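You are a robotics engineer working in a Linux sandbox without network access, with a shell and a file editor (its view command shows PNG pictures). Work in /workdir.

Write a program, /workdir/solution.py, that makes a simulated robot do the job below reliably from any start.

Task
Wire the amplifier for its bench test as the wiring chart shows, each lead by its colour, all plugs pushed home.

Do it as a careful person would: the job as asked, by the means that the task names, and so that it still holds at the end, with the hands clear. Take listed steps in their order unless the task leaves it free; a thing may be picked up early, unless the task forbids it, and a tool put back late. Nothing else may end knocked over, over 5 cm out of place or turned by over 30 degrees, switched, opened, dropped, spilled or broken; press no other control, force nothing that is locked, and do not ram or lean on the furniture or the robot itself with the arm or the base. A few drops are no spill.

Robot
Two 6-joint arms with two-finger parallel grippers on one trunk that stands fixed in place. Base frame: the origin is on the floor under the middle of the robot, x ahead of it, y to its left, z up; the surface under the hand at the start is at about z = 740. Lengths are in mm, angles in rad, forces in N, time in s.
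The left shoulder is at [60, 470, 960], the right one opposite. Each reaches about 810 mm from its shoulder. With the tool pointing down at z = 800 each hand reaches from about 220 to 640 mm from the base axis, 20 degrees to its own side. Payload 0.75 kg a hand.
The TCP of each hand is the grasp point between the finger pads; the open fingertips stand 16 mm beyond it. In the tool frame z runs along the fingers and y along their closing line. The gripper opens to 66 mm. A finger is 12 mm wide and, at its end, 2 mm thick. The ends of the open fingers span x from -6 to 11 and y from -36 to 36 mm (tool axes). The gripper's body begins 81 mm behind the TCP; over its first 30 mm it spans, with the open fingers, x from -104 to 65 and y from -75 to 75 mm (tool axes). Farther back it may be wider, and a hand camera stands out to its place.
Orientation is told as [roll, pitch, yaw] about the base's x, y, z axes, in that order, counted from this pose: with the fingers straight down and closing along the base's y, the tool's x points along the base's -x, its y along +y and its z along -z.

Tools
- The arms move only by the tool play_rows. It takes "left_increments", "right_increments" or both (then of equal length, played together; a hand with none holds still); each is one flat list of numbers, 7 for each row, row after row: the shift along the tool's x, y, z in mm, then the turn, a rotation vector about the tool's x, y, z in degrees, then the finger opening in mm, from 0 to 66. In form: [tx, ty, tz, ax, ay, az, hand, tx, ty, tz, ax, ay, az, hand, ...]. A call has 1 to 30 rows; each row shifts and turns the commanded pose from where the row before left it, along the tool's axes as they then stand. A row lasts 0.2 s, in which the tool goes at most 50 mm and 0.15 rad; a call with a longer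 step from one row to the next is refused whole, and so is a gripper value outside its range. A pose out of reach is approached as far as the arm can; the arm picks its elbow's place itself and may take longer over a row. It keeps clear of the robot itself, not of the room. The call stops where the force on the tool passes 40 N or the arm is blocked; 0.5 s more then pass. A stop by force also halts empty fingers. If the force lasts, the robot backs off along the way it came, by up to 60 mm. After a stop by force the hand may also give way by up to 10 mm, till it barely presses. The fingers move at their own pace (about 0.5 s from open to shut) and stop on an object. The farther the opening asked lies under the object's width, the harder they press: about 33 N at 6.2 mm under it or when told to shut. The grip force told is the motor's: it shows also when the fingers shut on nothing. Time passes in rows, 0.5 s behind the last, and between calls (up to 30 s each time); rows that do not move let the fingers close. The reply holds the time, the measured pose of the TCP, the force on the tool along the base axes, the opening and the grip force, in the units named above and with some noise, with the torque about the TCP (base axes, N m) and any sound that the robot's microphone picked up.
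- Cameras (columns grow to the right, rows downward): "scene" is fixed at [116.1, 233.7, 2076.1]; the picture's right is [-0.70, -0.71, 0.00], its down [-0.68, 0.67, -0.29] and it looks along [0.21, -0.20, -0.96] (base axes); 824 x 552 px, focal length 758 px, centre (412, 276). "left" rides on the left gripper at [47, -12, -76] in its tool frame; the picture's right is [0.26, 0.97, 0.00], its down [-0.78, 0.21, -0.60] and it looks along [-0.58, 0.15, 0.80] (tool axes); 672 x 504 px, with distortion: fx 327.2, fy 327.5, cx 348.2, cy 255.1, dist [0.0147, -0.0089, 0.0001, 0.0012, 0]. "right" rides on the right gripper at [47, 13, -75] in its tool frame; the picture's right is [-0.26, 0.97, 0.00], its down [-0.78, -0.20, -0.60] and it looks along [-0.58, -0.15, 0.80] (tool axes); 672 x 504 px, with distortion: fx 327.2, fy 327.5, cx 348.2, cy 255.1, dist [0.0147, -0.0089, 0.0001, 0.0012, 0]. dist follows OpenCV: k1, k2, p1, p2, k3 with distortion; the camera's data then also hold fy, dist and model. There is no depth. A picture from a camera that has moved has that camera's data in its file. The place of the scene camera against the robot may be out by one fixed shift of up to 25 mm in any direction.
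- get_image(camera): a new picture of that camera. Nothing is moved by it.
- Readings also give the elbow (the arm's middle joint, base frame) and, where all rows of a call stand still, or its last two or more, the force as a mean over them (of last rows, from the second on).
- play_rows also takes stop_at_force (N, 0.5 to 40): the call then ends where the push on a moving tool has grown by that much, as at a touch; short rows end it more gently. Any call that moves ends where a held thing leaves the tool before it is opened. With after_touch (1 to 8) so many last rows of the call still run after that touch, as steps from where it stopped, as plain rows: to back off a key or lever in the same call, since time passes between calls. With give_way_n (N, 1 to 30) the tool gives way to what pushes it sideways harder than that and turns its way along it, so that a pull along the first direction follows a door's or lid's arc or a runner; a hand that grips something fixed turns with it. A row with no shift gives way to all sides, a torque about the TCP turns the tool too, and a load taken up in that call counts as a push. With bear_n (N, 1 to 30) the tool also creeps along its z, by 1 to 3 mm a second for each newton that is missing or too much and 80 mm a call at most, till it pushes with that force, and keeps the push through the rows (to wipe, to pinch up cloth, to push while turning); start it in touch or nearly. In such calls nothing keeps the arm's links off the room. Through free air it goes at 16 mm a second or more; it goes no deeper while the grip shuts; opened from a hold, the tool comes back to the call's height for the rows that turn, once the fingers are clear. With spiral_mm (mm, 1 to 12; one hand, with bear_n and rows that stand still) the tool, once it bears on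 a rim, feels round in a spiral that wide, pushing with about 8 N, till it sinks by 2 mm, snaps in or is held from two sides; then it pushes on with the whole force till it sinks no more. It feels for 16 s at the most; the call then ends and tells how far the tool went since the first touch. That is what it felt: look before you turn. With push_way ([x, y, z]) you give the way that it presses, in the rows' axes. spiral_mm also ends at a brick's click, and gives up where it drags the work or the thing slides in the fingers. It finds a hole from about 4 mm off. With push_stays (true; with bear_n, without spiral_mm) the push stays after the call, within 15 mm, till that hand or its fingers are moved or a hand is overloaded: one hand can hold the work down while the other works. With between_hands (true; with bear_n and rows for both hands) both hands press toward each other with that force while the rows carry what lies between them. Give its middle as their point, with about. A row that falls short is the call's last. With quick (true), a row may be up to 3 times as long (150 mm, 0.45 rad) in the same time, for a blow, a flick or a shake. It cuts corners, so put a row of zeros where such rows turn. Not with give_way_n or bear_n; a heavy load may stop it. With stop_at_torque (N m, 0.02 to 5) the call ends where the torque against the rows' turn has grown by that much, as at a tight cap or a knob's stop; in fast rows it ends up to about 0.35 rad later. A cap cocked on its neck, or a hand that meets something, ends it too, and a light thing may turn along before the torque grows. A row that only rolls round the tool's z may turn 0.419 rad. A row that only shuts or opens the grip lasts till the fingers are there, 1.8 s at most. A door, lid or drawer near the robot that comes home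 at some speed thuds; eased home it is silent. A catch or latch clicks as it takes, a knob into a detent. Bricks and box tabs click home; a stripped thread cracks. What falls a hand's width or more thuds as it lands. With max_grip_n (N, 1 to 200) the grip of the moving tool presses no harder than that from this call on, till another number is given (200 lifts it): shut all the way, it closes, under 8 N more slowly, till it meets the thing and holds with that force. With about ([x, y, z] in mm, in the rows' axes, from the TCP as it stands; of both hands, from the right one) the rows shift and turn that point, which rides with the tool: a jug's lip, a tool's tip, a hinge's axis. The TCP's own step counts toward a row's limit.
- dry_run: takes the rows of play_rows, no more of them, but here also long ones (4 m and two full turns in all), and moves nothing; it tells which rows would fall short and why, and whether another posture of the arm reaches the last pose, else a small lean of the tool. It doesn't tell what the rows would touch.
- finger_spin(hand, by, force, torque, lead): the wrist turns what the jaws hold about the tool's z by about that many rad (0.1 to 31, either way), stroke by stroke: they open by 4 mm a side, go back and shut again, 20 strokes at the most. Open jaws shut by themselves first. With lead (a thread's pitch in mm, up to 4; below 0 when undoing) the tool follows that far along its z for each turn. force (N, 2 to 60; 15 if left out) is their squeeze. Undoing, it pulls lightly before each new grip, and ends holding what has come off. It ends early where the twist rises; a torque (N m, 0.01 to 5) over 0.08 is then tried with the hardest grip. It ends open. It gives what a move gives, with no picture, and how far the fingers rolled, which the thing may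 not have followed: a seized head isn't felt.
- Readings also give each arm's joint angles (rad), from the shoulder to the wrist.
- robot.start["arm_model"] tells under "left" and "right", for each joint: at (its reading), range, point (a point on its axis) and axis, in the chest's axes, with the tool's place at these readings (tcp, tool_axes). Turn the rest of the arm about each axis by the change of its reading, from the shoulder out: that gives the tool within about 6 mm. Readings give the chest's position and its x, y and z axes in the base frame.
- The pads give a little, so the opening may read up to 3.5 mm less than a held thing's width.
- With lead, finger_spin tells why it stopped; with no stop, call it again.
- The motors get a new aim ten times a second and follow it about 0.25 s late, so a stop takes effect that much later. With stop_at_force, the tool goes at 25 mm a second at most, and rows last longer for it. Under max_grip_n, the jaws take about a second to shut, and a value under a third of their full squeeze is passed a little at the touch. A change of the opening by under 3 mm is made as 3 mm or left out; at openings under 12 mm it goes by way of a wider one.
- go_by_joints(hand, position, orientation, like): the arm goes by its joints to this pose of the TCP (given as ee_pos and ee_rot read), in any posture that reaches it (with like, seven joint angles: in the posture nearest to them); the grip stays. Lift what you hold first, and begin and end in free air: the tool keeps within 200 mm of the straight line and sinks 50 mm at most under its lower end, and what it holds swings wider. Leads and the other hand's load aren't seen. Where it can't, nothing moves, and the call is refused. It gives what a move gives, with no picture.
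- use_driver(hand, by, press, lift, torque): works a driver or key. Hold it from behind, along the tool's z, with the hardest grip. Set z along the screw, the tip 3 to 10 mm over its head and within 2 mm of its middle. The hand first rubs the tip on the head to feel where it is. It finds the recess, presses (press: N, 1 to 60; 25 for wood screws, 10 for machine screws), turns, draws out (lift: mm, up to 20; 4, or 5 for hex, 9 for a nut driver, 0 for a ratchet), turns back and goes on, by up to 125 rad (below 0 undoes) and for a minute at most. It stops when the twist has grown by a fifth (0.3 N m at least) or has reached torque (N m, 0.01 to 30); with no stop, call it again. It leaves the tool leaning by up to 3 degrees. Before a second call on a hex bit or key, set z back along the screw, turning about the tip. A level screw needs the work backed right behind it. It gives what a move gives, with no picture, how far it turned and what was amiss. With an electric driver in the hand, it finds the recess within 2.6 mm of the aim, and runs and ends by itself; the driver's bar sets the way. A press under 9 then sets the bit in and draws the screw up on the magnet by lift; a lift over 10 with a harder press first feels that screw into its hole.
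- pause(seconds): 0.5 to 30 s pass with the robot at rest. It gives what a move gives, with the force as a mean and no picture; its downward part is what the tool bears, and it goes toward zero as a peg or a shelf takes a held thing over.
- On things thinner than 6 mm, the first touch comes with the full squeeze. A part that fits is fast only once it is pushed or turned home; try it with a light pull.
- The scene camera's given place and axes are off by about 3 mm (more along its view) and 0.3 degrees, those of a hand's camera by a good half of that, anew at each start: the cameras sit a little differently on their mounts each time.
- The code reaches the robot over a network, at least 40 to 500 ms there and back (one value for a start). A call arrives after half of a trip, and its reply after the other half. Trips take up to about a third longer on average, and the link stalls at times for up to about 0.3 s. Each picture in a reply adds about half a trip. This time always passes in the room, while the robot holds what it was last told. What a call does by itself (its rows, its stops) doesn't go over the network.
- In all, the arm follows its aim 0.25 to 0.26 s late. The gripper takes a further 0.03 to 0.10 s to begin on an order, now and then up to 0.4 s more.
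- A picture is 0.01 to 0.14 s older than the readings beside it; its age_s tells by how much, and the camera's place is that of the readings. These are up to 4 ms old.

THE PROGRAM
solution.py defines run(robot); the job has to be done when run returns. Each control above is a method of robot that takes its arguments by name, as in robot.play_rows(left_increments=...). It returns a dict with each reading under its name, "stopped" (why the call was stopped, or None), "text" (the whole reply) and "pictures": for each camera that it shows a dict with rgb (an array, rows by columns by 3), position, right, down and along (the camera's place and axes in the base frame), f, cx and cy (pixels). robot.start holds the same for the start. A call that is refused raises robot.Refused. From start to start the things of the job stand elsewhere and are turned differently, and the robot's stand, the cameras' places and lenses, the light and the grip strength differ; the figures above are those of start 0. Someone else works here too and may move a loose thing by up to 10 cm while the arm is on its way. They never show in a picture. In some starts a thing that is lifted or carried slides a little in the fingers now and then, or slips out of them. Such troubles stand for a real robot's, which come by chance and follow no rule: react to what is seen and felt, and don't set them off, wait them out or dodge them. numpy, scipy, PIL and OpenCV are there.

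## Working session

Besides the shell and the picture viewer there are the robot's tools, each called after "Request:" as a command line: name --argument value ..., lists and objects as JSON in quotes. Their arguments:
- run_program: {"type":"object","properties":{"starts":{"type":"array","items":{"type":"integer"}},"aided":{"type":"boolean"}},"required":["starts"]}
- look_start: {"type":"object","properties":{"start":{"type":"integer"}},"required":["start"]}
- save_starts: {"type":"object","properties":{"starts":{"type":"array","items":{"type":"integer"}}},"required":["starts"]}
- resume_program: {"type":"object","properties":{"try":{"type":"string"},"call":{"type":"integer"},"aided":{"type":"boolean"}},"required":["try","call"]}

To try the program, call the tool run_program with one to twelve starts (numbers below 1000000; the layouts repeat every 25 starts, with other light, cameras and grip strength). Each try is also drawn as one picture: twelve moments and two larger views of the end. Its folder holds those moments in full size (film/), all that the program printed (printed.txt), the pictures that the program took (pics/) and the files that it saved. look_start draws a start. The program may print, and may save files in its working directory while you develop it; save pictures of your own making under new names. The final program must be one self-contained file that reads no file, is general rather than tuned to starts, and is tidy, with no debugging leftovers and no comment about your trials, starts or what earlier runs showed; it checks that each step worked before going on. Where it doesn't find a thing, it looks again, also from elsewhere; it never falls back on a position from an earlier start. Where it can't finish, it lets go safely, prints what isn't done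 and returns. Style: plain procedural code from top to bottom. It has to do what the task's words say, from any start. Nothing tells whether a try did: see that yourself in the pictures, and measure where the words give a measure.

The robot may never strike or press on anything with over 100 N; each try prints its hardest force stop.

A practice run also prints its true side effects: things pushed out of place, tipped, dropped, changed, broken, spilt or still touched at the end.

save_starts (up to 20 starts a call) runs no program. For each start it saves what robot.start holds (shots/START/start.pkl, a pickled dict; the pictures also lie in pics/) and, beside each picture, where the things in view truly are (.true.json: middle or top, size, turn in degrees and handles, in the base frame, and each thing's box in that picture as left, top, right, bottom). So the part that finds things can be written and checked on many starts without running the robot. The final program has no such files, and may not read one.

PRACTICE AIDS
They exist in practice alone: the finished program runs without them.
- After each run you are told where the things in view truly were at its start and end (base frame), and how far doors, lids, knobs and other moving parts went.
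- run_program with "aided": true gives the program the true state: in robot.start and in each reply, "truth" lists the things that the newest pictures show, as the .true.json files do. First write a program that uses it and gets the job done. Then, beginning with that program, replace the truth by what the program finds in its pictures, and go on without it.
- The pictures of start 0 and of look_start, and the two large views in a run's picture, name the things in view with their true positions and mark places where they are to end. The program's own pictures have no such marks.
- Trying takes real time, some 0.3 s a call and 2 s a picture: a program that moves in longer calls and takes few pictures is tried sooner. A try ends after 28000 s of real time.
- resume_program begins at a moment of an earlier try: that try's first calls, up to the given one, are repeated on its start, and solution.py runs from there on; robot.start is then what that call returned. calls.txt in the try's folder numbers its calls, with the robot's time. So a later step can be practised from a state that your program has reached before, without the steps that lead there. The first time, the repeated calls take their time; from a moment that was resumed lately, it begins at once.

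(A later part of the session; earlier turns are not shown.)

```bash
cd /workdir && ls && wc -l src/*.py && cat build.sh && cat src/a_head.py src/d_move.py
```

```text
bak
build.sh
dev
pics
runs
shots
solution.py
src
st_.py
start0
trace.txt
v
  240 src/a_head.py
  290 src/b_see.py
  268 src/c_plug.py
  155 src/d_move.py
  174 src/e_plan.py
  426 src/f_steps.py
 1553 total
#!/bin/bash
# ./build.sh [final]
cd /workdir
python3 - "$1" <<'PY'
import sys,glob
s='\n\n'.join(open(f).read().rstrip('\n')+'\n' for f in sorted(glob.glob('src/*.py')))
if sys.argv[1]=='final': s=''.join(l for l in s.splitlines(True) if not l.rstrip().endswith('# DEV'))
compile(s,'solution.py','exec');open('solution.py','w').write(s);print(s.count('\n'),'lines')
PY
"""Wire the amplifier for its bench test.

The lettering on the boxes tells where the rig stands and how far each arm's readings are off.
Each plug is then found on the table, gripped by its body, measured in the fingers and pushed
into its socket till it snaps. Lengths are in mm and angles in rad, unless degrees are named.
"""
import itertools
import re

import cv2
import numpy as np
from scipy.optimize import least_squares
from scipy.spatial.transform import Rotation
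import pickle, time, os  # DEV
np.set_printoptions(precision=1, suppress=True, linewidth=220)  # DEV
LOG = []  # DEV
def say(*a): print(*a, file=TRACE, flush=True)  # DEV
TRACE = open("trace.txt", "w")  # DEV

# The wiring chart: each lead's two sockets.
WIRING = {
    "red": ("tester A", "CH1"),
    "blue": ("tester B", "CH3"),
    "yellow": ("tester REF", "REF"),
    "green": ("trigger OUT", "TRIG"),
    "black": ("battery OUT", "DC"),
}
COLOURS = {socket: colour for colour, sockets in WIRING.items() for socket in sockets}

# The rig's frame lies amid the amplifier's sockets: x into the fronts, y to the left, z up.
TABLE = 740.0
SOCKET_HEIGHT = 38.0
SOCKETS = {  # y, diameter of the hole
    "tester A": (320, 4.4), "tester B": (270, 4.4), "tester REF": (220, 4.4),
    "CH1": (130, 4.4), "CH2": (78, 4.4), "CH3": (26, 4.4), "REF": (-26, 4.4),
    "TRIG": (-78, 7.0), "DC": (-130, 6.0), "trigger OUT": (-230, 7.0), "battery OUT": (-335, 6.0),
}
BOXES = [  # y, half width, z of the top, grey of the front
    (270, 85, 54, 65), (0, 165, 70, 170), (-230, 45, 54, 110), (-335, 40, 54, 50),
]
TITLES = [  # text, y, z, size of the type
    ("SIGNAL TESTER", 270, 41.4, 16.6), ("AMPLIFIER", 0, 54.1, 22.7),
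    ("TRIGGER", -230, 44, 11.1), ("UNIT", -230, 32, 11.1),
    ("BATTERY", -335, 44, 11.0), ("UNIT", -335, 32, 11.1),
]
LETTERING = TITLES + [(name.split()[-1], y, 17.1, 12.5) for name, (y, _) in SOCKETS.items()]
LETTER_WIDTHS = {"ABCDHNRU": 72, "EPSY": 67, "FLT": 61, "GO": 78, "I ": 28, "M": 83, "123": 56}
PANEL_SCALE = 3  # pixels per mm in the drawing of the fronts
PANEL_CORNER = (380, 90)  # y and z of that drawing's first pixel

# A plug's frame lies where its pin leaves its body, with x along the pin.
BODY, BOOT = 32.0, 10.0
PLUGS = {  # half width of the body, how square it is, pin length, pin radius
    "red": (6.35, 3.6, 14.0, 1.9), "blue": (6.35, 3.6, 14.0, 1.9), "yellow": (6.35, 3.6, 14.0, 1.9),
    "green": (7.32, 3.6, 30.0, 3.2), "black": (6.27, 4.4, 9.5, 2.75),
}
HELD_DOUBT = (3, 0.7, 2, 10, 3, 1.5)  # of a plug's pose in the fingers: mm and degrees

MAP_CORNER, MAP_SIZE = (170, -540), (420, 940)  # the part of the table that is mapped

# The hand, in the tool's frame.
OPEN = 66.0
FINGER = [  # sections: z, x from and to, y from and to (beyond half the opening)
    (16, -1, 8, 0, 2), (-38, -20, 17.5, 4, 25), (-50, -24, 27, 5, 27), (-62, -28, 29, 6, 28),
    (-81, -22, 22, 6, 28),
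]
HAND_BLOCKS = [  # lowest and highest corners of the rail, the two cameras and the wrist
    ((-38, -75, -115), (32, 75, -81)), ((-112, -22, -145), (-40, 22, -81)),
    ((32, -26, -97), (65, 26, -68)), ((-36, -36, -230), (36, 36, -115)),
]

# The arms' joints, counted as in link_frames.
JOINT_AXES = (2, 1, 1, 2, 1, 2)
JOINT_LOW = np.array([-1.9, -0.6, 0.42, -2.9, 0.25, -2.9])
JOINT_HIGH = np.array([1.9, 1.33, 2.7, 2.9, 2.05, 2.9])
STIFFNESS = np.array([190, 330, 385, 70, 140, 20]) * 1000.0  # N mm per rad
DEAD_BAND = np.array([1.5, 3, 4, 1.5, 1.5, 1.5]) / 1000  # a joint isn't turned back for less
LAG_GAINS = np.array([0.8, 1, 1, 0.6, 0.6, 0.6])
SAG_SHARE = np.array([0.75, 0.5, 0.75, 0.75, 0.75, 0.75])  # of a miss; the rest is put down to friction
# How far an arm may be off: joint offsets, sag, shift and turn of its camera on the mount.
ARM_DOUBT = np.array([0.03, 0.02, 0.02, 0.05, 0.05, 0.05] + [0.008] * 4 + [1.5] * 3 + [0.004] * 3)
RIG_GUESS = np.array([530.0, -110.0, TABLE + SOCKET_HEIGHT, 0.0])
RIG_DOUBT = np.array([80.0, 150.0, 1.0, 0.15])

# Places to look from: x, y, z, yaw and tilt of the tool in degrees.
PANEL_VIEWS = {
    "left": [(330, 60, 950, 0, 42), (370, 200, 920, 0, 40), (370, 90, 900, -45, 28),
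             (350, -40, 900, -10, 35), (420, 150, 850, -5, 25), (370, 40, 890, 30, 25)],
    "right": [(330, -130, 950, 0, 42), (370, -330, 920, 0, 40), (370, -210, 900, 45, 25),
              (350, -10, 900, 10, 35), (420, -280, 850, 5, 25), (370, -170, 890, -30, 25)],
}
TABLE_VIEWS = [
    ("right", (250, -240, 980, 0, 8)), ("right", (350, -240, 980, 0, 15)), ("right", (320, -100, 960, 0, 12)),
    ("left", (250, 40, 980, 0, 8)), ("left", (350, 40, 980, 0, 15)),
]
SIDE_VIEWS = [
    ("left", (370, 60, 960, -90, 10)), ("right", (370, -240, 960, 90, 10)),
    ("left", (370, 260, 960, -90, 10)), ("right", (370, -440, 960, 90, 10)),
]
# The same in a socket's frame.
SOCKET_VIEWS = [(-35, 0, 110, 0, -5), (-65, 0, 95, 0, 25), (-75, 50, 95, -35, 25), (-75, -50, 95, 35, 25)]
PARKED = (290, 400, 1000)

HOVER = 55.0  # how far back along the fingers the hand waits before a grip
AWKWARD = 3.0  # the cost of a grip above which the plug is better laid down elsewhere first
CORD_REACH = 400.0  # how far a plug may be taken from its lead's other end
PROBES = [(0, 0), (0, 2), (0, -2), (2, 0), (-2, 0)]  # where a pin tries for its hole: y, z
ROUNDS, TRIES = 4, 7  # over all sockets, and for each socket in a round


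class Setback(Exception):
    """A step didn't work out."""


# ---------------------------------------------------------------- poses and kinematics

def shift(x, y, z):
    T = np.eye(4)
    T[:3, 3] = x, y, z
    return T


def turn(axis, angle):
    """The turn about the x, y or z axis (0, 1, 2) for one angle or an array of them."""
    i, j = (axis + 1) % 3, (axis + 2) % 3
    T = np.zeros(np.shape(angle) + (4, 4))
    T[..., 3, 3] = T[..., axis, axis] = 1
    T[..., i, i] = T[..., j, j] = np.cos(angle)
    T[..., j, i] = np.sin(angle)
    T[..., i, j] = -np.sin(angle)
    return T


def twist(step):
    """The pose made of a shift and a rotation vector."""
    T = shift(*step[:3])
    T[:3, :3] = cv2.Rodrigues(np.array(step[3:], float))[0]
    return T


def untwist(T):
    return np.r_[T[:3, 3], Rotation.from_matrix(T[:3, :3]).as_rotvec()]


def inverse(T):
    return np.linalg.inv(T)


def place(T, points):
    return np.asarray(points, float) @ T[:3, :3].T + T[:3, 3]


def heading(T):
    return np.arctan2(T[1, 0], T[0, 0])


def lean(tilt, roll=0.0):
    """The tool pointing down, then forward by tilt and to the left by roll (degrees)."""
    return turn(0, np.radians(roll)) @ turn(1, np.pi - np.radians(tilt))


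def link_frames(arm, q):
    """The frames of the six joints and of the tool, for one posture or an array of them."""
    frames, T = [], shift(*arm["shoulder"])
    for axis, angle, length in zip(JOINT_AXES, np.moveaxis(q, -1, 0), arm["lengths"]):
        frames.append(T @ turn(axis, angle))
        T = frames[-1] @ shift(0, 0, length)
    return frames + [T]


def forward(arm, q):
    return link_frames(arm, q)[-1]


def levers(arm, q):
    """How the TCP moves with each joint."""
    *frames, tool = link_frames(arm, q)
    return np.stack([np.cross(F[..., :3, axis], tool[..., :3, 3] - F[..., :3, 3])
                     for F, axis in zip(frames, JOINT_AXES)], -2)


def posture(arm, T):
    """The joint angles for a tool pose; out of reach, the elbow comes out straight."""
    _, upper, fore, _, _, hand = arm["lengths"]
    x, y, z = T[:3, 3] - hand * T[:3, 2] - arm["shoulder"]
    cosine = (x * x + y * y + z * z - upper ** 2 - fore ** 2) / (2 * upper * fore)
    bend = np.arccos(np.clip(cosine, -1, 1))
    slope = np.arctan2(np.hypot(x, y), z)
    slope -= np.arctan2(fore * np.sin(bend), upper + fore * np.cos(bend))
    W = (turn(2, np.arctan2(y, x)) @ turn(1, slope + bend)).T @ T
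    return np.array([np.arctan2(y, x), slope, bend, np.arctan2(W[1, 2], W[0, 2]),
                     np.arccos(np.clip(W[2, 2], -1, 1)), np.arctan2(W[2, 1], -W[2, 0])])


def joint_errors(arm, q, errors):
    """True angles minus their readings: fixed offsets, and sag under the arm's weight."""
    return errors[:6] + levers(arm, q)[..., 2] / 400 * np.r_[0, errors[6:10], 0]


def true_tool(arm, q=None, errors=None):
    q = arm["q"] if q is None else q
    errors = arm["errors"] if errors is None else errors
    return forward(arm, q + joint_errors(arm, q, errors))


def readings_for(arm, T):
    """The joint readings at which the tool truly is at T."""
    q = posture(arm, T)
    return q - joint_errors(arm, q - arm["errors"][:6], arm["errors"])


def read_tool(reply, side):
    T = shift(*reply[side + "_ee_pos"])
    T[:3, :3] = Rotation.from_euler("xyz", reply[side + "_ee_rot"]).as_matrix()
    return T @ lean(0)


def new_arm(start, side):
    model, picture = start["arm_model"][side], start["pictures"][side]
    points = np.array(model["point"])
    shoulder, elbow, wrist = points[[1, 3, 5]]
    upper, fore, hand = np.linalg.norm(np.diff([shoulder, elbow, wrist, model["tcp"]], axis=0), axis=1)
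    camera = shift(*picture["position"])
    axes = np.transpose([picture["right"], picture["down"], picture["along"]])
    camera[:3, :3] = Rotation.from_matrix(axes).as_matrix()
    tool = read_tool(start, side)
    arm = {
        "side": side, "outward": 1 if side == "left" else -1,
        "shoulder": shoulder + start["chest position"], "lengths": (0, upper, fore, 0, 0, hand),
        "mount": inverse(tool) @ camera, "errors": np.zeros(len(ARM_DOUBT)),
        "lens": (picture["f"], picture.get("fy", picture["f"]), picture["cx"], picture["cy"]),
        "distortion": np.array(picture.get("dist", np.zeros(5)), float),
        "sag": np.array([0, -22, -6, 0, 0, 0]) / 1000, "friction": np.array([3, 17, 7, 2, 3, 2]) / 1000,
        "way": np.ones(6), "lag doubt": 1.0, "aim": tool, "opening": OPEN, "gap": start[side + "_finger_gap"],
        "held": None, "parked": False, "adrift": True, "fingertips": {-1: [], 1: []},
    }
    arm["q"] = posture(arm, tool)
    return arm


# ---------------------------------------------------------------- moving

def take_reply(job, arm, reply):
    """Note a reply's readings and sounds. A stop leaves both arms aiming at where they are."""
    listen(job, reply)
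    for side, each in job["arms"].items():
        tool = read_tool(reply, side)
        each.update(q=posture(each, tool), gap=reply[side + "_finger_gap"], force=reply[side + "_contact_force"])
        if reply["stopped"]:
            each.update(aim=tool, adrift=True)
    job["calls"] = job.get("calls", 0) + 1; job["reply"] = reply  # DEV
    say(f"     c{job['calls']} {arm['side'][0]} t={reply['clock']:.0f}", true_tool(arm)[:3, 3], "q", np.round(arm["q"] * 100).astype(int), "lag", np.round((posture(arm, arm["aim"]) - arm["q"]) * 1e3).astype(int), "F", reply[arm["side"] + "_contact_force"], "gap", arm["gap"], reply.get("heard") or "", reply["stopped"] or "")  # DEV
    if reply["stopped"]:
        raise Setback(reply["stopped"])


def play(job, arm, aims):
    """Lead the commanded pose through these poses."""
    rows = []
    for aim in aims:
        start, move = arm["aim"], untwist(inverse(arm["aim"]) @ aim)
        count = int(max(np.linalg.norm(move[:3]) / 48, np.linalg.norm(move[3:]) / 0.145)) + 1
        for k in range(1, count + 1):
            step = untwist(inverse(arm["aim"]) @ start @ twist(move * k / count))
            rows.append([*step[:3], *np.degrees(step[3:]), arm["opening"]])
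            arm["aim"] = arm["aim"] @ twist(step)
    for first in range(0, len(rows), 30):
        increments = {arm["side"] + "_increments": np.ravel(rows[first:first + 30]).tolist()}
        take_reply(job, arm, job["robot"].play_rows(**increments))


def drive(job, arm, postures, push=None):
    """Take the arm through these readings, and push with a force if one is given.

    Each joint's aim leads by what friction and weight hold it back, which is learnt on the way.
    """
    load = 0 if push is None else levers(arm, arm["q"]) @ push / STIFFNESS
    start, last, aims = true_tool(arm), arm["q"], []
    for q in postures:
        ahead = (q - last) * arm["way"]
        arm["way"] = np.where(ahead < -DEAD_BAND, -arm["way"], arm["way"])
        moving = (ahead > 0) | (ahead < -DEAD_BAND)
        last = np.where(moving, q, last)
        aims.append(forward(arm, q + arm["sag"] + arm["way"] * arm["friction"] + load))
    arm["parked"] = False
    play(job, arm, aims + aims[-1:])
    if push is None:
        arm["lag doubt"] += np.linalg.norm(true_tool(arm)[:3, 3] - start[:3, 3]) / 40
        arm["lag doubt"] = max(arm["lag doubt"] / (1 + arm["lag doubt"]), 0.3)
        miss = np.clip(postures[-1] - arm["q"], -0.012, 0.012) * moving * LAG_GAINS * arm["lag doubt"]
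        arm["sag"] = arm["sag"] + miss * SAG_SHARE
        arm["friction"] = np.maximum(arm["friction"] + miss * (1 - SAG_SHARE) * arm["way"], 0)
    say("        miss", np.round((postures[-1] - arm["q"]) * 1e3, 1), (arm["way"] * (1 + moving)).astype(int), "sag", arm["sag"] * 1e3, "fr", arm["friction"] * 1e3)  # DEV


def set_fingers(job, arm, opening):
    arm["opening"] = float(opening)
    play(job, arm, [arm["aim"]] * 3)


def pin_down_aim(job, arm):
    """Command the present pose outright, so that the commanded pose is known again."""
    if arm["adrift"]:
        arm["aim"] = forward(arm, arm["q"] + arm["sag"])
        angles = Rotation.from_matrix((arm["aim"] @ lean(0))[:3, :3]).as_euler("xyz")
        take_reply(job, arm, job["robot"].go_by_joints(
            hand=arm["side"], position=arm["aim"][:3, 3].tolist(), orientation=angles.tolist()))
        arm["adrift"] = False


def straight(arm, start, goal, step):
    """The readings along the straight way between two tool poses."""
    move = untwist(inverse(start) @ goal)
    count = int(max(np.linalg.norm(move[:3]), 300 * np.linalg.norm(move[3:])) / step) + 1
    return np.array([readings_for(arm, start @ twist(move * k / count)) for k in range(1, count + 1)])


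def swing(arm, start, goal, step):
    """The readings between two tool poses as all joints turn evenly."""
    ends = readings_for(arm, start), readings_for(arm, goal)
    count = int((abs(ends[1] - ends[0]) * [650, 650, 450, 300, 300, 300]).max() / step) + 1
    return np.linspace(*ends, count + 1)[1:]


def glide(job, arm, *goals, step=19.0):
    stations = [true_tool(arm), *goals]
    drive(job, arm, np.vstack([straight(arm, *leg, step) for leg in zip(stations, stations[1:])]))


def hand_points(opening):
    """Points along the edges of the hand's parts, in the tool's frame."""
    blocks = [np.array(list(itertools.product(*zip(*block)))) for block in HAND_BLOCKS]
    parts = np.array(finger_parts(opening) + blocks)
    ends = np.array([(a, a | bit) for a in range(8) for bit in (1, 2, 4) if not a & bit])
    return np.linspace(parts[:, ends[:, 0]], parts[:, ends[:, 1]], 7).reshape(-1, 3)


def clearance(job, points):
    """How far the nearest of these points is from the boxes, the chart and the plugs in the sockets."""
    blocks = [((0, y - half, -60), (200, y + half, top)) for y, half, top, _ in BOXES]
    blocks += [((-11, -400, -60), (200, 380, 8 - SOCKET_HEIGHT)), ((120, -400, -60), (300, 380, 280))]
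    blocks += [((-50, SOCKETS[name][0] - 8, -8), (0, SOCKETS[name][0] + 8, 8)) for name in job["plugged"]]
    local = place(inverse(rig_frame(job["rig"])), points)
    return min(np.maximum(np.subtract(low, local), local - high).max(1).min() for low, high in blocks)


def is_free(job, arm, path):
    """Whether the hand and its load stay well clear along a path, the more so away from its ends."""
    if (path < JOINT_LOW - 0.1).any() or (path > JOINT_HIGH + 0.1).any():
        return False
    if abs(np.diff(path, axis=0, prepend=[arm["q"]])).max() > 0.3:
        return False
    points = hand_points(max(arm["gap"], arm["opening"]))
    if arm["held"]:
        points = np.vstack([points, *plug_shape(arm["held"]["pose"], arm["held"]["colour"])])
    tools = true_tool(arm, np.vstack([arm["q"], path]))
    room = np.array([min(clearance(job, p), p[:, 2].min() - table_level(job) - 15)
                     for p in (place(T, points) for T in tools)])
    wanted = [room[end] - 2 + 0.15 * np.linalg.norm(tools[:, :3, 3] - tools[end, :3, 3], axis=1) for end in (0, -1)]
    return (room > np.minimum(np.minimum(*wanted), 25)).all()


def travel(job, arm, goal):
    """Bring the tool to a pose through free air, with the other arm out of the way."""
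    for other in job["arms"].values():
        if other is not arm:
            park(job, other)
    follow_free_way(job, arm, goal)


def follow_free_way(job, arm, goal):
    pin_down_aim(job, arm)
    start = true_tool(arm)
    rise = [shift(-25, 0, np.clip(TABLE + 130 - T[2, 3], 0, 60)) @ T for T in (start, goal)]
    between = (start[1, 3] + goal[1, 3]) / 2
    hub = shift(330, between, TABLE + 170) @ turn(2, -0.7 * arm["outward"]) @ lean(20)
    for vias in ([], rise[1:], rise[:1], rise, [hub], [rise[0], hub, rise[1]]):
        stations = [start, *vias, goal]
        for way in (straight, swing):
            path = np.vstack([way(arm, *leg, 28 if arm["held"] else 38) for leg in zip(stations, stations[1:])])
            if is_free(job, arm, path):
                say("   way", len(vias), way.__name__, len(path))  # DEV
                return drive(job, arm, path)
    raise Setback("there is no free way")


def park(job, arm):
    if not arm["parked"]:
        x, y, z = PARKED
        follow_free_way(job, arm, viewpoint(x, y * arm["outward"], z, -20 * arm["outward"], 10))
        arm["parked"] = True


def viewpoint(x, y, z, yaw, tilt):
    return shift(x, y, z) @ turn(2, np.radians(yaw)) @ lean(tilt)
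```

```bash
cd /workdir && cat src/f_steps.py
```

```text
# ---------------------------------------------------------------- looking round

def survey(job):
    """Find the rig, and calibrate both arms on its lettering."""
    for side, spots in PANEL_VIEWS.items():
        arm = job["arms"][side]
        arm["opening"] = OPEN
        for spot in spots:
            job["tag"] = "survey"  # DEV
            travel(job, arm, viewpoint(*spot))
            view, count = look(job, arm), len(job["sightings"][side])
            note_fingertips(view)
            if not (count and register(job, view, (12, 8, 4) if count < 3 else (6, 4))):
                register(job, view, (12, 8, 4), from_title=True)
    if min(len(seen) for seen in job["sightings"].values()) < 3:
        raise Setback("the boxes weren't found")


def look_from(job, arm, pose):
    """A picture from a pose of the open hand, placed by the landmarks that it shows."""
    arm["opening"] = OPEN
    travel(job, arm, pose)
    view = look(job, arm)
    note_fingertips(view)
    register(job, view, (4,))
    return view


def forget(job, colour, T):
    job["last seen"][colour] = [spot for spot in job["last seen"][colour] if np.linalg.norm(spot - middle(T)) > 12]


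def scan(job, side, spot, colours):
    """Look at a part of the table: note what is clear, and give sightings of the loose plugs of these colours."""
    job["tag"] = "scan"  # DEV
    view = look_from(job, job["arms"][side], viewpoint(*spot))
    pixels, seen = top_view(job, view, table_level(job) + 3)
    job["clear"][seen] = sample(things_in(view, WIRING), pixels)[seen] < 0.5
    job["room"], job["scopes"][side, spot] = depth_within(job["clear"]), depth_within(seen)
    sightings = []
    for colour in colours:
        poses = find_plugs(job, view, colour)
        sightings += [sighting(view, T, colour) for T in poses]
        for T in poses[::-1]:
            forget(job, colour, T)
            job["last seen"][colour] = [middle(T)] + job["last seen"][colour][:1]
        say("   found", colour, [np.r_[middle(T), np.degrees(heading(T))] for T in poses]); LOG[-1].setdefault("fits", []).extend((colour, T) for T in poses)  # DEV
    return sightings


def locate(job, colour):
    """The loose plugs of a colour, each a list of sightings; sought first where they were last seen."""
    def promise(view):
        scope = job["scopes"].get(view, np.full(MAP_SIZE, 20))
        return on_map(scope, job["last seen"][colour]).clip(0, 70).sum()

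    plugs, loose = [], len(set(WIRING[colour]) - job["plugged"])
    for count, view in enumerate(sorted(TABLE_VIEWS + SIDE_VIEWS, key=promise, reverse=True)):
        for seen in scan(job, *view, [colour]):
            known = [plug for plug in plugs if apart(plug[-1]["pose"], seen["pose"]) < 11]
            if known:
                known[0].append(seen)
            else:
                plugs.append([seen])
        if len(plugs) >= (loose if count < 2 else 1):
            job["last seen"][colour] = [middle(plug[-1]["pose"]) for plug in plugs]
            return plugs
    raise Setback(f"no loose {colour} plug is in sight")


# ---------------------------------------------------------------- taking and laying down

def unrolled(held):
    """A plug's pose in the tool's frame, turned about its pin to stand square with the pads."""
    return held @ turn(0, np.arctan2(held[1, 2], held[1, 1]))


def seat(held):
    """A plug's pose in the tool's frame once the pads have centred and straightened it."""
    x, _, z = middle(held)
    square = shift(x, 0, z) @ turn(1, np.arctan2(-held[2, 0], held[0, 0])) @ shift(BODY / 2, 0, 0)
    return square @ inverse(unrolled(held)) @ held


def come_down(job, arm, goal, distances):
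    """Near a pose along the fingers in steps; gives how far the tool ends from the last step's place."""
    for distance in distances:
        glide(job, arm, goal @ shift(0, 0, -distance))
    off = place(inverse(goal @ shift(0, 0, -distance)), true_tool(arm)[:3, 3])
    say("   off", off)  # DEV
    return off


def take_hold(job, arm, T, colour, goal, grip):
    """Come down the last stretch on a plug and grip it."""
    for distances in ((10, 4, 0), (0,), (0,)):
        x, y, z = come_down(job, arm, goal, distances)
        if z > -2 and abs(y) < 3 and abs(x) < 3:
            break
    if z < -3:
        raise Setback(f"something is in the fingers' way at the {colour} plug")
    if abs(grip["roll"]) > 15:  # narrowed fingers go deeper before the lower one meets the table
        snug = dict(grip, opening=2 * PLUGS[colour][0] + 3, height=grip["height"] - 2.5)
        set_fingers(job, arm, snug["opening"])
        come_down(job, arm, grip_pose(T, colour, snug), (0,))
    set_fingers(job, arm, 0)
    if not 0.8 < arm["gap"] / (2 * PLUGS[colour][0]) < 1.16:
        raise Setback(f"the fingers didn't close on the {colour} plug alone")
    pose = seat(inverse(true_tool(arm)) @ T)
    arm["held"] = {"colour": colour, "pose": pose, "taken at": true_tool(arm), "blind": True, "socket": None}


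def hover(job, plan, colour):
    """Look at a plug from over its grip; gives its sightings with the new one."""
    arm, expected = plan["arm"], plan["plug"][-1]["pose"]
    job["tag"] = "hover " + colour  # DEV
    arm["opening"] = plan["grip"]["opening"]
    travel(job, arm, grip_pose(expected, colour, plan["grip"]) @ shift(0, 0, -HOVER))
    view = look(job, arm)
    T = min(find_plugs(job, view, colour), key=lambda T: apart(T, expected), default=None)
    if T is None or apart(T, expected) > 18:
        raise Setback(f"the {colour} plug isn't where it was")
    LOG[-1]["fit"] = (colour, T); say("   hover", untwist(inverse(expected) @ T) * [1, 1, 1, 57, 57, 57])  # DEV
    return plan["plug"] + [sighting(view, T, colour)]


def pick(job, plan, colour):
    """Come down on a plug, looking once more on the way, grip it and lift it from under other cords."""
    arm, grip, seen = plan["arm"], plan["grip"], plan["plug"][-1]
    come_down(job, arm, grip_pose(seen["pose"], colour, grip), (33, 18))
    job["tag"] = "near " + colour  # DEV
    T, agreement = fit_plug(look(job, arm), colour, seen["pose"], (3, 3, 1.5, 6, 2, 5), 3.0)
    LOG[-1]["fit"] = (colour, T); say("   near", untwist(inverse(seen["pose"]) @ T) * [1, 1, 1, 57, 57, 57], "agree %.2f" % agreement, middle(T), np.degrees(T[2, :2]))  # DEV
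    if agreement < 0.45:
        raise Setback(f"the {colour} plug isn't where it was")
    goal = grip_pose(T, colour, grip)
    take_hold(job, arm, T, colour, goal, grip)
    back = shift(*-40 * T[:2, 0], 5) @ goal
    if is_crossed(seen, colour, grip["along"]) and strain(job, arm, back, 14) < AWKWARD:
        say("   crossed")  # DEV
        glide(job, arm, back, back @ shift(0, 0, -HOVER), step=12)
    else:
        glide(job, arm, goal @ shift(0, 0, -HOVER))


def let_go(job, arm):
    """Open the fingers a little and draw them back."""
    arm["held"] = None
    set_fingers(job, arm, min(max(arm["gap"] + 10, 22), OPEN))
    glide(job, arm, true_tool(arm) @ shift(0, 0, -HOVER))


def lay_down(job, arm, goal):
    travel(job, arm, goal @ shift(0, 0, -HOVER))
    come_down(job, arm, goal, (22, 8, 1.5))
    let_go(job, arm)


# ---------------------------------------------------------------- plugging in

def measure_held(job, arm, doubt, margin):
    """Measure the plug in the fingers, keeping its last pose unless another fits better by the margin.

    Gives the picture, with that plug masked out, and how well the plug's outline agrees.
    """
    held, view = arm["held"], look(job, arm)
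    view["blind"] = held["blind"] = view["blind"] & held["blind"]
    colour, expected = held["colour"], true_tool(arm) @ held["pose"]
    T, agreement = fit_plug(view, colour, expected, doubt, 3.0)
    first, bar = agreement, agreement + margin  # DEV
    bar = agreement + margin
    for slide, pitch in itertools.product((0, -5, 5), np.radians([0, -9, 9, -18, 18])):
        if max(agreement, bar) > 0.95:
            break
        start = expected @ shift(slide - BODY / 2, 0, 0) @ turn(1, pitch) @ shift(BODY / 2, 0, 0)
        other, likeness = fit_plug(view, colour, start, HELD_DOUBT, 3.0)
        if likeness > bar:
            T, agreement, bar = other, likeness, likeness + 0.03
    LOG[-1]["fit"] = (colour, T); say("   held", untwist(inverse(expected) @ T) * [1, 1, 1, 57, 57, 57], "agree %.2f first %.2f" % (agreement, first))  # DEV
    held["pose"] = inverse(true_tool(arm)) @ T
    view["blind"] = view["blind"] | grow(silhouette(view, plug_shape(T, colour)), 2)
    return view, agreement


def pin_tip(arm):
    """The frame of the held pin's tip, in the tool's frame."""
    return unrolled(arm["held"]["pose"]) @ shift(PLUGS[arm["held"]["colour"]][2], 0, 0)


def pin_depth(arm, target):
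    return (inverse(target) @ true_tool(arm) @ pin_tip(arm))[0, 3]


def pin_at(arm, target, depth):
    """The tool's pose with the pin's tip at that depth in the socket."""
    return target @ shift(depth, 0, 0) @ inverse(pin_tip(arm))


def step_in(job, arm, target, depth, force=None):
    """One small step along the socket's axis; errors of direction are taken out by halves."""
    askew = untwist(inverse(target) @ true_tool(arm) @ pin_tip(arm))[3:]
    q = readings_for(arm, target @ twist([depth, 0, 0, *askew / 2]) @ inverse(pin_tip(arm)))
    drive(job, arm, [q], None if force is None else force * target[:3, 0])
    say("        pin", (inverse(target) @ true_tool(arm) @ pin_tip(arm))[:3, 3], np.degrees(askew), force)  # DEV
    if arm["gap"] < 9:
        raise Setback("the plug has slipped")


def aim_at_socket(job, arm, socket):
    """Bring the pin before its socket from above the other cords; gives the socket as this hand sees it."""
    cost, roll = best_roll(job, arm, unrolled(arm["held"]["pose"]), socket)
    say("   roll", np.degrees(roll), cost)  # DEV
    if cost == np.inf:
        raise Setback("the plug lies badly in the fingers")
    target = socket_frame(job, socket) @ turn(0, roll)
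    travel(job, arm, shift(0, 0, 35) @ pin_at(arm, target, -42))
    glide(job, arm, shift(0, 0, 3) @ pin_at(arm, target, -31))
    for depth in (-22, -15):
        step_in(job, arm, target, depth)
    job["tag"] = "close " + socket  # DEV
    view, _ = measure_held(job, arm, np.full(6, 0.15), 0.15)
    y = SOCKETS[socket][0]
    likeness, found = match_patch(job, view, rig_frame(job["rig"]), (y, 0, 6, 6), 4, share=0.6)
    say("   socket", likeness, found if found is None else found - [0, y, 0]); LOG[-1]["socket"] = socket, found  # DEV
    return rig_frame(job["rig"]) @ shift(*found) @ turn(0, roll) if likeness > 0.65 else target


def has_snapped(job, arm):
    return job["sounds"][arm["held"]["heard"]:][-1:] == ["snap"]


def push_home(job, arm, socket, target):
    """Push ever harder, rocking a plug that sticks, and let go once it snaps; gives whether it did."""
    arm["held"].update(socket=socket, target=target, heard=len(job["sounds"]))
    force, lead, rocking = 2.5, 2, itertools.cycle(np.radians([2.5, -2.5, 5, -5]))
    for _ in range(30):
        depth, felt = pin_depth(arm, target), np.linalg.norm(arm["force"])
        if force > (13 if depth < 2.5 else 29) or (felt > 37.5 and lead == 0):
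            break
        if felt > 31:  # a stretched arm is stiff along itself, so that its lead loads the pin sideways
            lead = max(lead - 1, 0)
        sticks = force > 15 and depth < PLUGS[COLOURS[socket]][2] - 7
        step_in(job, arm, target @ turn(1, next(rocking) if sticks else 0.0), depth + lead, force)
        if has_snapped(job, arm):
            break
        if pin_depth(arm, target) < depth + 1.2:
            force += 3.3 if force < 17 else 1.5 if sticks else 2.5
    step_in(job, arm, target, pin_depth(arm, target) + 0.3, 2.0)
    if not has_snapped(job, arm):
        return False
    job["plugged"].add(socket)
    job["tag"] = "home " + socket; say("   HOME", socket)  # DEV
    let_go(job, arm)
    return True


def draw_back(job, arm, depth):
    """Take the pin straight out of its socket."""
    target = arm["held"]["target"]
    glide(job, arm, pin_at(arm, target, min(depth, pin_depth(arm, target))), step=5)
    arm["held"]["socket"] = None


def plug_in(job, arm, socket):
    """Put the held plug into the socket, feeling round for the hole if the pin meets the rim."""
    for _ in range(2):
        job["tag"] = "held " + socket  # DEV
        if measure_held(job, arm, HELD_DOUBT, 0.08)[1] < 0.4:
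            raise Setback(f"the {COLOURS[socket]} plug isn't seen in the fingers")
        hole = aim_at_socket(job, arm, socket)
        for y, z in PROBES:
            target = hole @ shift(0, y, z)
            for depth in (-10.5, -7, -4, -1.5):
                if depth > pin_depth(arm, target) + 1:
                    step_in(job, arm, target, depth)
            if push_home(job, arm, socket, target):
                return
            say("   FAILED", socket)  # DEV
            entered = pin_depth(arm, target) > 4
            draw_back(job, arm, -9)
            if entered:
                break
        glide(job, arm, pin_at(arm, hole, -30), shift(0, 0, 45) @ pin_at(arm, hole, -110))
    raise Setback(f"the {COLOURS[socket]} plug doesn't go into {socket}")


def push_again(job, socket, out):
    """Grip a plug that stands out of its socket by so much, and push it home."""
    colour, pushes = COLOURS[socket], push_costs(job, socket, (16,))
    if not pushes:
        raise Setback(f"{socket} can't be reached")
    _, arm, tilt, along = pushes[0]
    grip = new_grip(colour, tilt, along)
    held = inverse(grip_pose(np.eye(4), colour, grip))
    target = socket_frame(job, socket) @ turn(0, best_roll(job, arm, held, socket)[1])
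    goal = target @ shift(-out, 0, 0) @ inverse(held)
    arm["opening"] = grip["opening"]
    travel(job, arm, goal @ shift(0, 0, -HOVER))
    come_down(job, arm, goal, (33, 18))
    take_hold(job, arm, goal @ held, colour, goal, grip)
    arm["held"]["taken at"] = None
    if not push_home(job, arm, socket, target):
        raise Setback(f"the {colour} plug doesn't go home in {socket}")


# ---------------------------------------------------------------- the job

def wire(job, socket):
    """Put a loose plug of the right colour into the socket, or lay it where it can be taken for that."""
    colour, pushes = COLOURS[socket], push_costs(job, socket, (16, 12, 20, 24))
    plan = choose_plan(job, locate(job, colour), socket, pushes)
    for last in (False, False, True):
        job["failed grips"].append((middle(plan["plug"][-1]["pose"]), plan["grip"]))
        plug = hover(job, plan, colour)
        worse = crowding(job, plug, colour, plan["grip"]) - crowding(job, plan["plug"], colour, plan["grip"])
        say("   crowding %.2f more %.2f" % (crowding(job, plug, colour, plan["grip"]), worse))  # DEV
        plan["plug"] = plug
        if worse < 0.5 or last:
            break
        job["failed grips"].pop()
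        plan = choose_plan(job, [plug], socket, pushes)
    job["handled"] += 1
    pick(job, plan, colour)
    forget(job, colour, plug[-1]["pose"])
    if plan["spot"] is None:
        plug_in(job, plan["arm"], socket)
    else:
        lay_down(job, plan["arm"], grip_pose(plan["spot"], colour, plan["grip"]))
        job["last seen"][colour].append(middle(plan["spot"]))
        job["relays"].append(socket)
    job["failed grips"].pop()


def inspect(job, socket):
    """See whether a socket's plug is home, and on that occasion its neighbours'; push one that stands out."""
    looks = 0
    for pose in [socket_frame(job, socket) @ viewpoint(*spot) for spot in SOCKET_VIEWS]:
        arm = min(job["arms"].values(), key=lambda each: strain(job, each, pose, OPEN) + each["parked"] / 2)
        if strain(job, arm, pose, OPEN) > 2:
            continue
        job["tag"] = "inspect " + socket  # DEV
        view, looks = look_from(job, arm, pose), looks + 1
        near = [name for name in job["unsure"] if abs(SOCKETS[name][0] - SOCKETS[socket][0]) < 110]
        outs = {name: plug_in_socket(job, view, name) for name in near}
        for name, out in outs.items():
            if out is not None and out < 2.5:
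                job["unsure"].remove(name)
                job["plugged"].add(name)
        if socket not in job["unsure"]:
            return
        if outs[socket] is not None and looks > 1:
            job["plugged"].discard(socket)
            job["handled"] += 1
            return push_again(job, socket, outs[socket])
    job["plugged"].discard(socket)
    job["unsure"].remove(socket)


def recover(job, arm):
    """After a setback: lay down a plug that isn't home, and draw back a hand that is near something."""
    held = arm["held"]
    if held and held["socket"]:
        job["unsure"].add(held["socket"])
        if has_snapped(job, arm) or held["taken at"] is None or arm["gap"] < 9:
            return let_go(job, arm)
        draw_back(job, arm, -30)
    if held and arm["gap"] > 1.5:
        lay_down(job, arm, shift(0, 0, 2) @ held["taken at"])
    elif held or true_tool(arm)[2, 3] < TABLE + 70:
        let_go(job, arm)


def attempt(job, step, *arguments):
    """Do a step; if it doesn't work out, say why and free the hands. Gives whether it worked."""
    try:
        step(job, *arguments)
        return True
    except (Setback, job["robot"].Refused) as setback:
        print(setback)
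        say("!! setback", setback)  # DEV
    for arm in job["arms"].values():
        for remedy in (recover, recover, let_go):
            try:
                remedy(job, arm)
                break
            except (Setback, job["robot"].Refused) as setback:
                print(setback)
                say("!! setback in recovery", setback)  # DEV
    return False


def wire_all(job):
    """Plug all sockets, then look them over and mend what is amiss, till a round finds nothing to do."""
    for side, spot in TABLE_VIEWS:
        attempt(job, scan, side, spot, WIRING)
    sockets = socket_order(job)
    say("== order", sockets)  # DEV
    for count in range(ROUNDS):
        job["handled"], job["unsure"] = 0, set(sockets) if count else set()
        for socket in list(SOCKETS) if count else sockets:
            for _ in range(TRIES):
                if socket in job["unsure"]:
                    attempt(job, inspect, socket)
                elif socket in sockets and socket not in job["plugged"]:
                    attempt(job, wire, socket)
        if count and not job["handled"]:
            break


def run(robot):
    drawing, marks = draw_panel()
    job = {"robot": robot, "arms": {side: new_arm(robot.start, side) for side in ("left", "right")},
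           "rig": RIG_GUESS.copy(), "drawing": drawing, "marks": marks, "sightings": {"left": [], "right": []},
           "clear": np.zeros(MAP_SIZE, bool), "scopes": {}, "last seen": {colour: [] for colour in WIRING},
           "failed grips": [], "relays": [], "plugged": set(), "unsure": set(), "sounds": []}
    try:  # DEV
        work(job)  # DEV
    finally:  # DEV
        pickle.dump(dict(log=[dict(e, rgb=None) for e in LOG], job={k: v for k, v in job.items() if k not in ("robot", "drawing", "reply", "dbg", "scopes")}), open("log.pkl", "wb"))  # DEV
def work(job):  # DEV
    if attempt(job, survey) or attempt(job, survey):
        wire_all(job)
    for arm in job["arms"].values():
        attempt(job, park, arm)
    missing = [f"{colour} in {socket}" for socket, colour in COLOURS.items() if socket not in job["plugged"]]
    print("Not done: " + ", ".join(missing) if missing else "All ten plugs are home.")
```

```bash
cd /workdir && cat src/e_plan.py
```

```text
# ---------------------------------------------------------------- choosing grips

def new_grip(colour, tilt, along, roll=0, flip=0, height=1.0):
    """A grip: degrees of tilt and roll against the plug, mm behind its front, mm of air under the fingers."""
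    opening = 2 * PLUGS[colour][0] + (11 if roll == 0 else 8)
    return {"tilt": tilt, "along": along, "roll": roll, "flip": flip, "height": height, "opening": opening}


def grip_pose(T, colour, grip):
    """The tool's pose for a grip on a lying plug."""
    spot = place(T, [-grip["along"], 0, 0])
    pitch = np.degrees(np.arcsin(T[2, 0])) * (-1) ** grip["flip"]
    tool = shift(*spot) @ turn(2, heading(T) + grip["flip"] * np.pi) @ lean(grip["tilt"] + pitch, grip["roll"])
    tool = tool @ shift(-(FINGER[0][1] + FINGER[0][2]) / 2, 0, -FINGER[0][0])
    tips = [(x, y, FINGER[0][0]) for x in FINGER[0][1:3] for y in np.array([-1, 1]) * (grip["opening"] / 2 + 2)]
    floor = spot[2] - PLUGS[colour][0] + grip["height"]
    return tool @ shift(0, 0, (floor - place(tool, tips)[:, 2].min()) / tool[2, 2])


def strain(job, arm, T, opening):
    """How awkward it is to come to a tool pose along the fingers; endless where that can't be done."""
    q = np.array([readings_for(arm, T), readings_for(arm, T @ shift(0, 0, -HOVER))])
    margins = np.minimum(q - JOINT_LOW, JOINT_HIGH - q).min(0)
    if margins.min() < 0:
        return np.inf
    room = clearance(job, place(T, hand_points(opening)))
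    return np.inf if room < 2 else np.exp(-margins / 0.2).sum() + 3 * np.exp(-room / 4)


def crowding(job, plug, colour, grip):
    """How much lies where the fingers come down and close, going by all sightings of the plug."""
    sides = np.linspace(PLUGS[colour][0] + 1.5, grip["opening"] / 2 + 3, 4)
    room = list(itertools.product(np.linspace(-2, 9, 4), np.r_[sides, -sides], (15, 11, 7, 3)))
    hits = []
    for seen in plug:
        points, eye = place(grip_pose(seen["pose"], colour, grip), room), seen["view"]["camera"][:3, 3]
        behind = eye + (points - eye) * (table_level(job) - eye[2]) / (points[:, 2:] - eye[2])
        on_table = place(inverse(rig_frame(job["rig"])), behind)[:, 0] < -3
        hits.append(np.where(on_table, sample(seen["around"], project(seen["view"], points), np.nan), np.nan))
    share = np.mean((np.nansum(hits, 0) / np.maximum(np.isfinite(hits).sum(0), 1)) ** 2)
    return 6 * (1 - np.exp(-share / 0.15))


def mistrust(job, T, grip):
    """The cost of trying again where grips have failed, the more so with a grip like theirs."""
    cost, scales = 0, {"tilt": 25, "along": 6, "roll": 15, "flip": 1, "height": 3}
    for spot, failed in job["failed grips"]:
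        if np.linalg.norm(middle(T) - spot) < 20:
            cost += 1 + 2.5 * np.exp(-sum(((grip[key] - failed[key]) / size) ** 2 for key, size in scales.items()))
    return cost


def best_roll(job, arm, held, socket):
    """The strain of putting a held plug into a socket, and the roll about the pin at which it is least."""
    home = socket_frame(job, socket)
    return min((strain(job, arm, home @ turn(0, roll) @ inverse(held), 24) + 1.3 * roll ** 2, roll)
               for roll in np.radians(np.arange(-40, 41, 10)))


def push_costs(job, socket, alongs):
    """The arms, tilts and places along the plug with which a socket can be plugged, the easiest first."""
    colour, pushes = COLOURS[socket], []
    for arm, tilt, along in itertools.product(job["arms"].values(), (15, 20, 25, 30, 35), alongs):
        held = inverse(grip_pose(np.eye(4), colour, new_grip(colour, tilt, along)))
        cost = best_roll(job, arm, held, socket)[0] + ((tilt - 22) / 30) ** 2 + ((along - 16.5) / 8) ** 2
        if cost < np.inf:
            pushes.append((cost, arm, tilt, along))
    return sorted(pushes, key=lambda push: push[0])


def plan_direct(job, plug, colour, pushes):
    """The best grip that takes a plug from where it lies into its socket."""
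    T, best = plug[-1]["pose"], {"cost": np.inf}
    for (cost, arm, tilt, along), roll in itertools.product(pushes, (0, -10, 10)):
        grip = new_grip(colour, tilt, along, roll)
        cost += (roll / 12) ** 2 + mistrust(job, T, grip)
        if cost < best["cost"]:
            cost += strain(job, arm, grip_pose(T, colour, grip), grip["opening"])
        if cost < best["cost"]:
            cost += crowding(job, plug, colour, grip)
        if cost < best["cost"]:
            best = {"cost": cost, "arm": arm, "plug": plug, "grip": grip, "spot": None}
    return best


def relay_picks(job, plug, colour):
    """The best grips that merely lift a plug."""
    T, options, picks = plug[-1]["pose"], [], []
    for tilt, along, roll, flip, height in itertools.product(
            range(-10, 41, 10), (16, 8, 25), (0, -12, 12, -20, 20, -26, 26, -32, 32), (0, 1), (1.0, 4.5)):
        grip = new_grip(colour, tilt, along, roll, flip, height)
        cost = (tilt / 60) ** 2 + ((along - 16) / 14) ** 2 + (roll / 25) ** 2 + 0.3 * flip + (height > 1)
        options.append((cost + mistrust(job, T, grip), grip))
    for cost, grip in sorted(options, key=lambda option: option[0]):
        if len(picks) >= 10 and cost > picks[9][0]:
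            break
        for arm in job["arms"].values():
            total = cost + strain(job, arm, grip_pose(T, colour, grip), grip["opening"])
            if total < np.inf:
                picks.append((total + crowding(job, plug, colour, grip), arm, grip))
        picks.sort(key=lambda pick: pick[0])
    return picks[:10]


def clutter(job, T):
    """How crowded a spot on the table is for laying down a plug."""
    room = on_map(job["room"], place(T, [(x, 0, 0) for x in range(-48, 33, 8)]))
    near_rig = np.exp(place(inverse(rig_frame(job["rig"])), middle(T))[0] / 15 + 6)
    return 3 * np.exp(-room[2:7].min() / 8) + np.exp(-room.min() / 5) + near_rig


def relay_spots(job, T, colour):
    """Places to lay a plug down, the best first: cost, pose, and the pose if its cord turns it half back."""
    ends = [socket_frame(job, socket)[:3, 3] for socket in WIRING[colour] if socket in job["plugged"]]
    centred, spots = shift(*-middle(T)[:2], 0) @ T, []
    for x, y, angle in itertools.product(range(270, 451, 30), range(-390, 241, 30), range(-120, 121, 30)):
        laid, sprung = (shift(x, y, 0) @ turn(2, np.radians(part)) @ centred for part in (angle, angle / 2))
        distance = np.linalg.norm(middle(laid) - middle(T))
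        if 25 < distance < 300 and all(np.linalg.norm(middle(laid) - end) < CORD_REACH for end in ends):
            spots.append((distance / 200 + (angle / 70) ** 2 + clutter(job, laid), laid, sprung))
    return sorted(spots, key=lambda spot: spot[0])


def plan_relay(job, plug, colour, pushes):
    """The best way to lay a plug down elsewhere, so that it can be gripped for its socket."""
    def regrip_cost(T):
        grips = [(cost, arm, new_grip(colour, tilt, along)) for cost, arm, tilt, along in pushes if along == 16]
        return min((cost + strain(job, arm, grip_pose(T, colour, grip), grip["opening"])
                    for cost, arm, grip in grips), default=np.inf)

    picks, best = relay_picks(job, plug, colour), {"cost": np.inf}
    for cost, laid, sprung in relay_spots(job, plug[-1]["pose"], colour)[:300]:
        if not picks or not pushes or cost + picks[0][0] + pushes[0][0] > best["cost"]:
            break
        cost += regrip_cost(laid)
        if cost + picks[0][0] < best["cost"]:
            cost += np.clip(regrip_cost(sprung) - AWKWARD + 1, 0, 1.5)
        for pick_cost, arm, grip in picks:
            if cost + pick_cost < best["cost"]:
                total = cost + pick_cost + strain(job, arm, grip_pose(laid, colour, grip), grip["opening"])
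                if total < best["cost"]:
                    best = {"cost": total, "arm": arm, "plug": plug, "grip": grip, "spot": laid}
    return best


def choose_plan(job, plugs, socket, pushes):
    """Which of these plugs to take and how; with a spot, it is only to be laid down there."""
    colour = COLOURS[socket]
    plan = min((plan_direct(job, plug, colour, pushes) for plug in plugs), key=lambda plan: plan["cost"])
    say("== direct", colour, socket, "%.2f" % plan["cost"], "arm" in plan and (plan["arm"]["side"], plan["grip"], "crowd %.2f" % crowding(job, plan["plug"], colour, plan["grip"])))  # DEV
    if plan["cost"] > AWKWARD + job["relays"].count(socket):
        relay = min((plan_relay(job, plug, colour, pushes) for plug in plugs), key=lambda plan: plan["cost"])
        say("== relay %.2f" % relay["cost"], "arm" in relay and (relay["arm"]["side"], relay["grip"], np.r_[middle(relay["spot"]), np.degrees(heading(relay["spot"]))], "crowd %.2f" % crowding(job, relay["plug"], colour, relay["grip"])))  # DEV
        plan = relay if relay["cost"] < plan["cost"] + AWKWARD else plan
    if plan["cost"] == np.inf:
        raise Setback(f"the {colour} plug can't be reached")
    return plan


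def socket_order(job):
    """The sockets, lead by lead, in an order in which plugs and cords hang over the fewest loose plugs."""
    def hidden(sockets, colour, reach):
        sides = [SOCKETS[socket][0] for socket in sockets]
        x, y, _ = place(inverse(rig_frame(job["rig"])), np.reshape(job["last seen"][colour], (-1, 3))).T
        aside = np.maximum(min(sides) - y, y - max(sides)).clip(0)
        return np.sum(np.exp(-(aside / 55) ** 2) / (1 + np.exp(-6 * (x / reach + 1))))

    def hindrance(first, later):
        return hidden(WIRING[first], later, 200) + 8 * sum(hidden([socket], later, 65) for socket in WIRING[first])

    costs = {pair: hindrance(*pair) for pair in itertools.permutations(WIRING, 2)}
    colours = min(itertools.permutations(WIRING), key=lambda order: sum(map(costs.get, itertools.combinations(order, 2))))
    return [socket for colour in colours
            for socket in sorted(WIRING[colour], key=lambda socket: round(hidden([socket], colour, 100), 1))]
```

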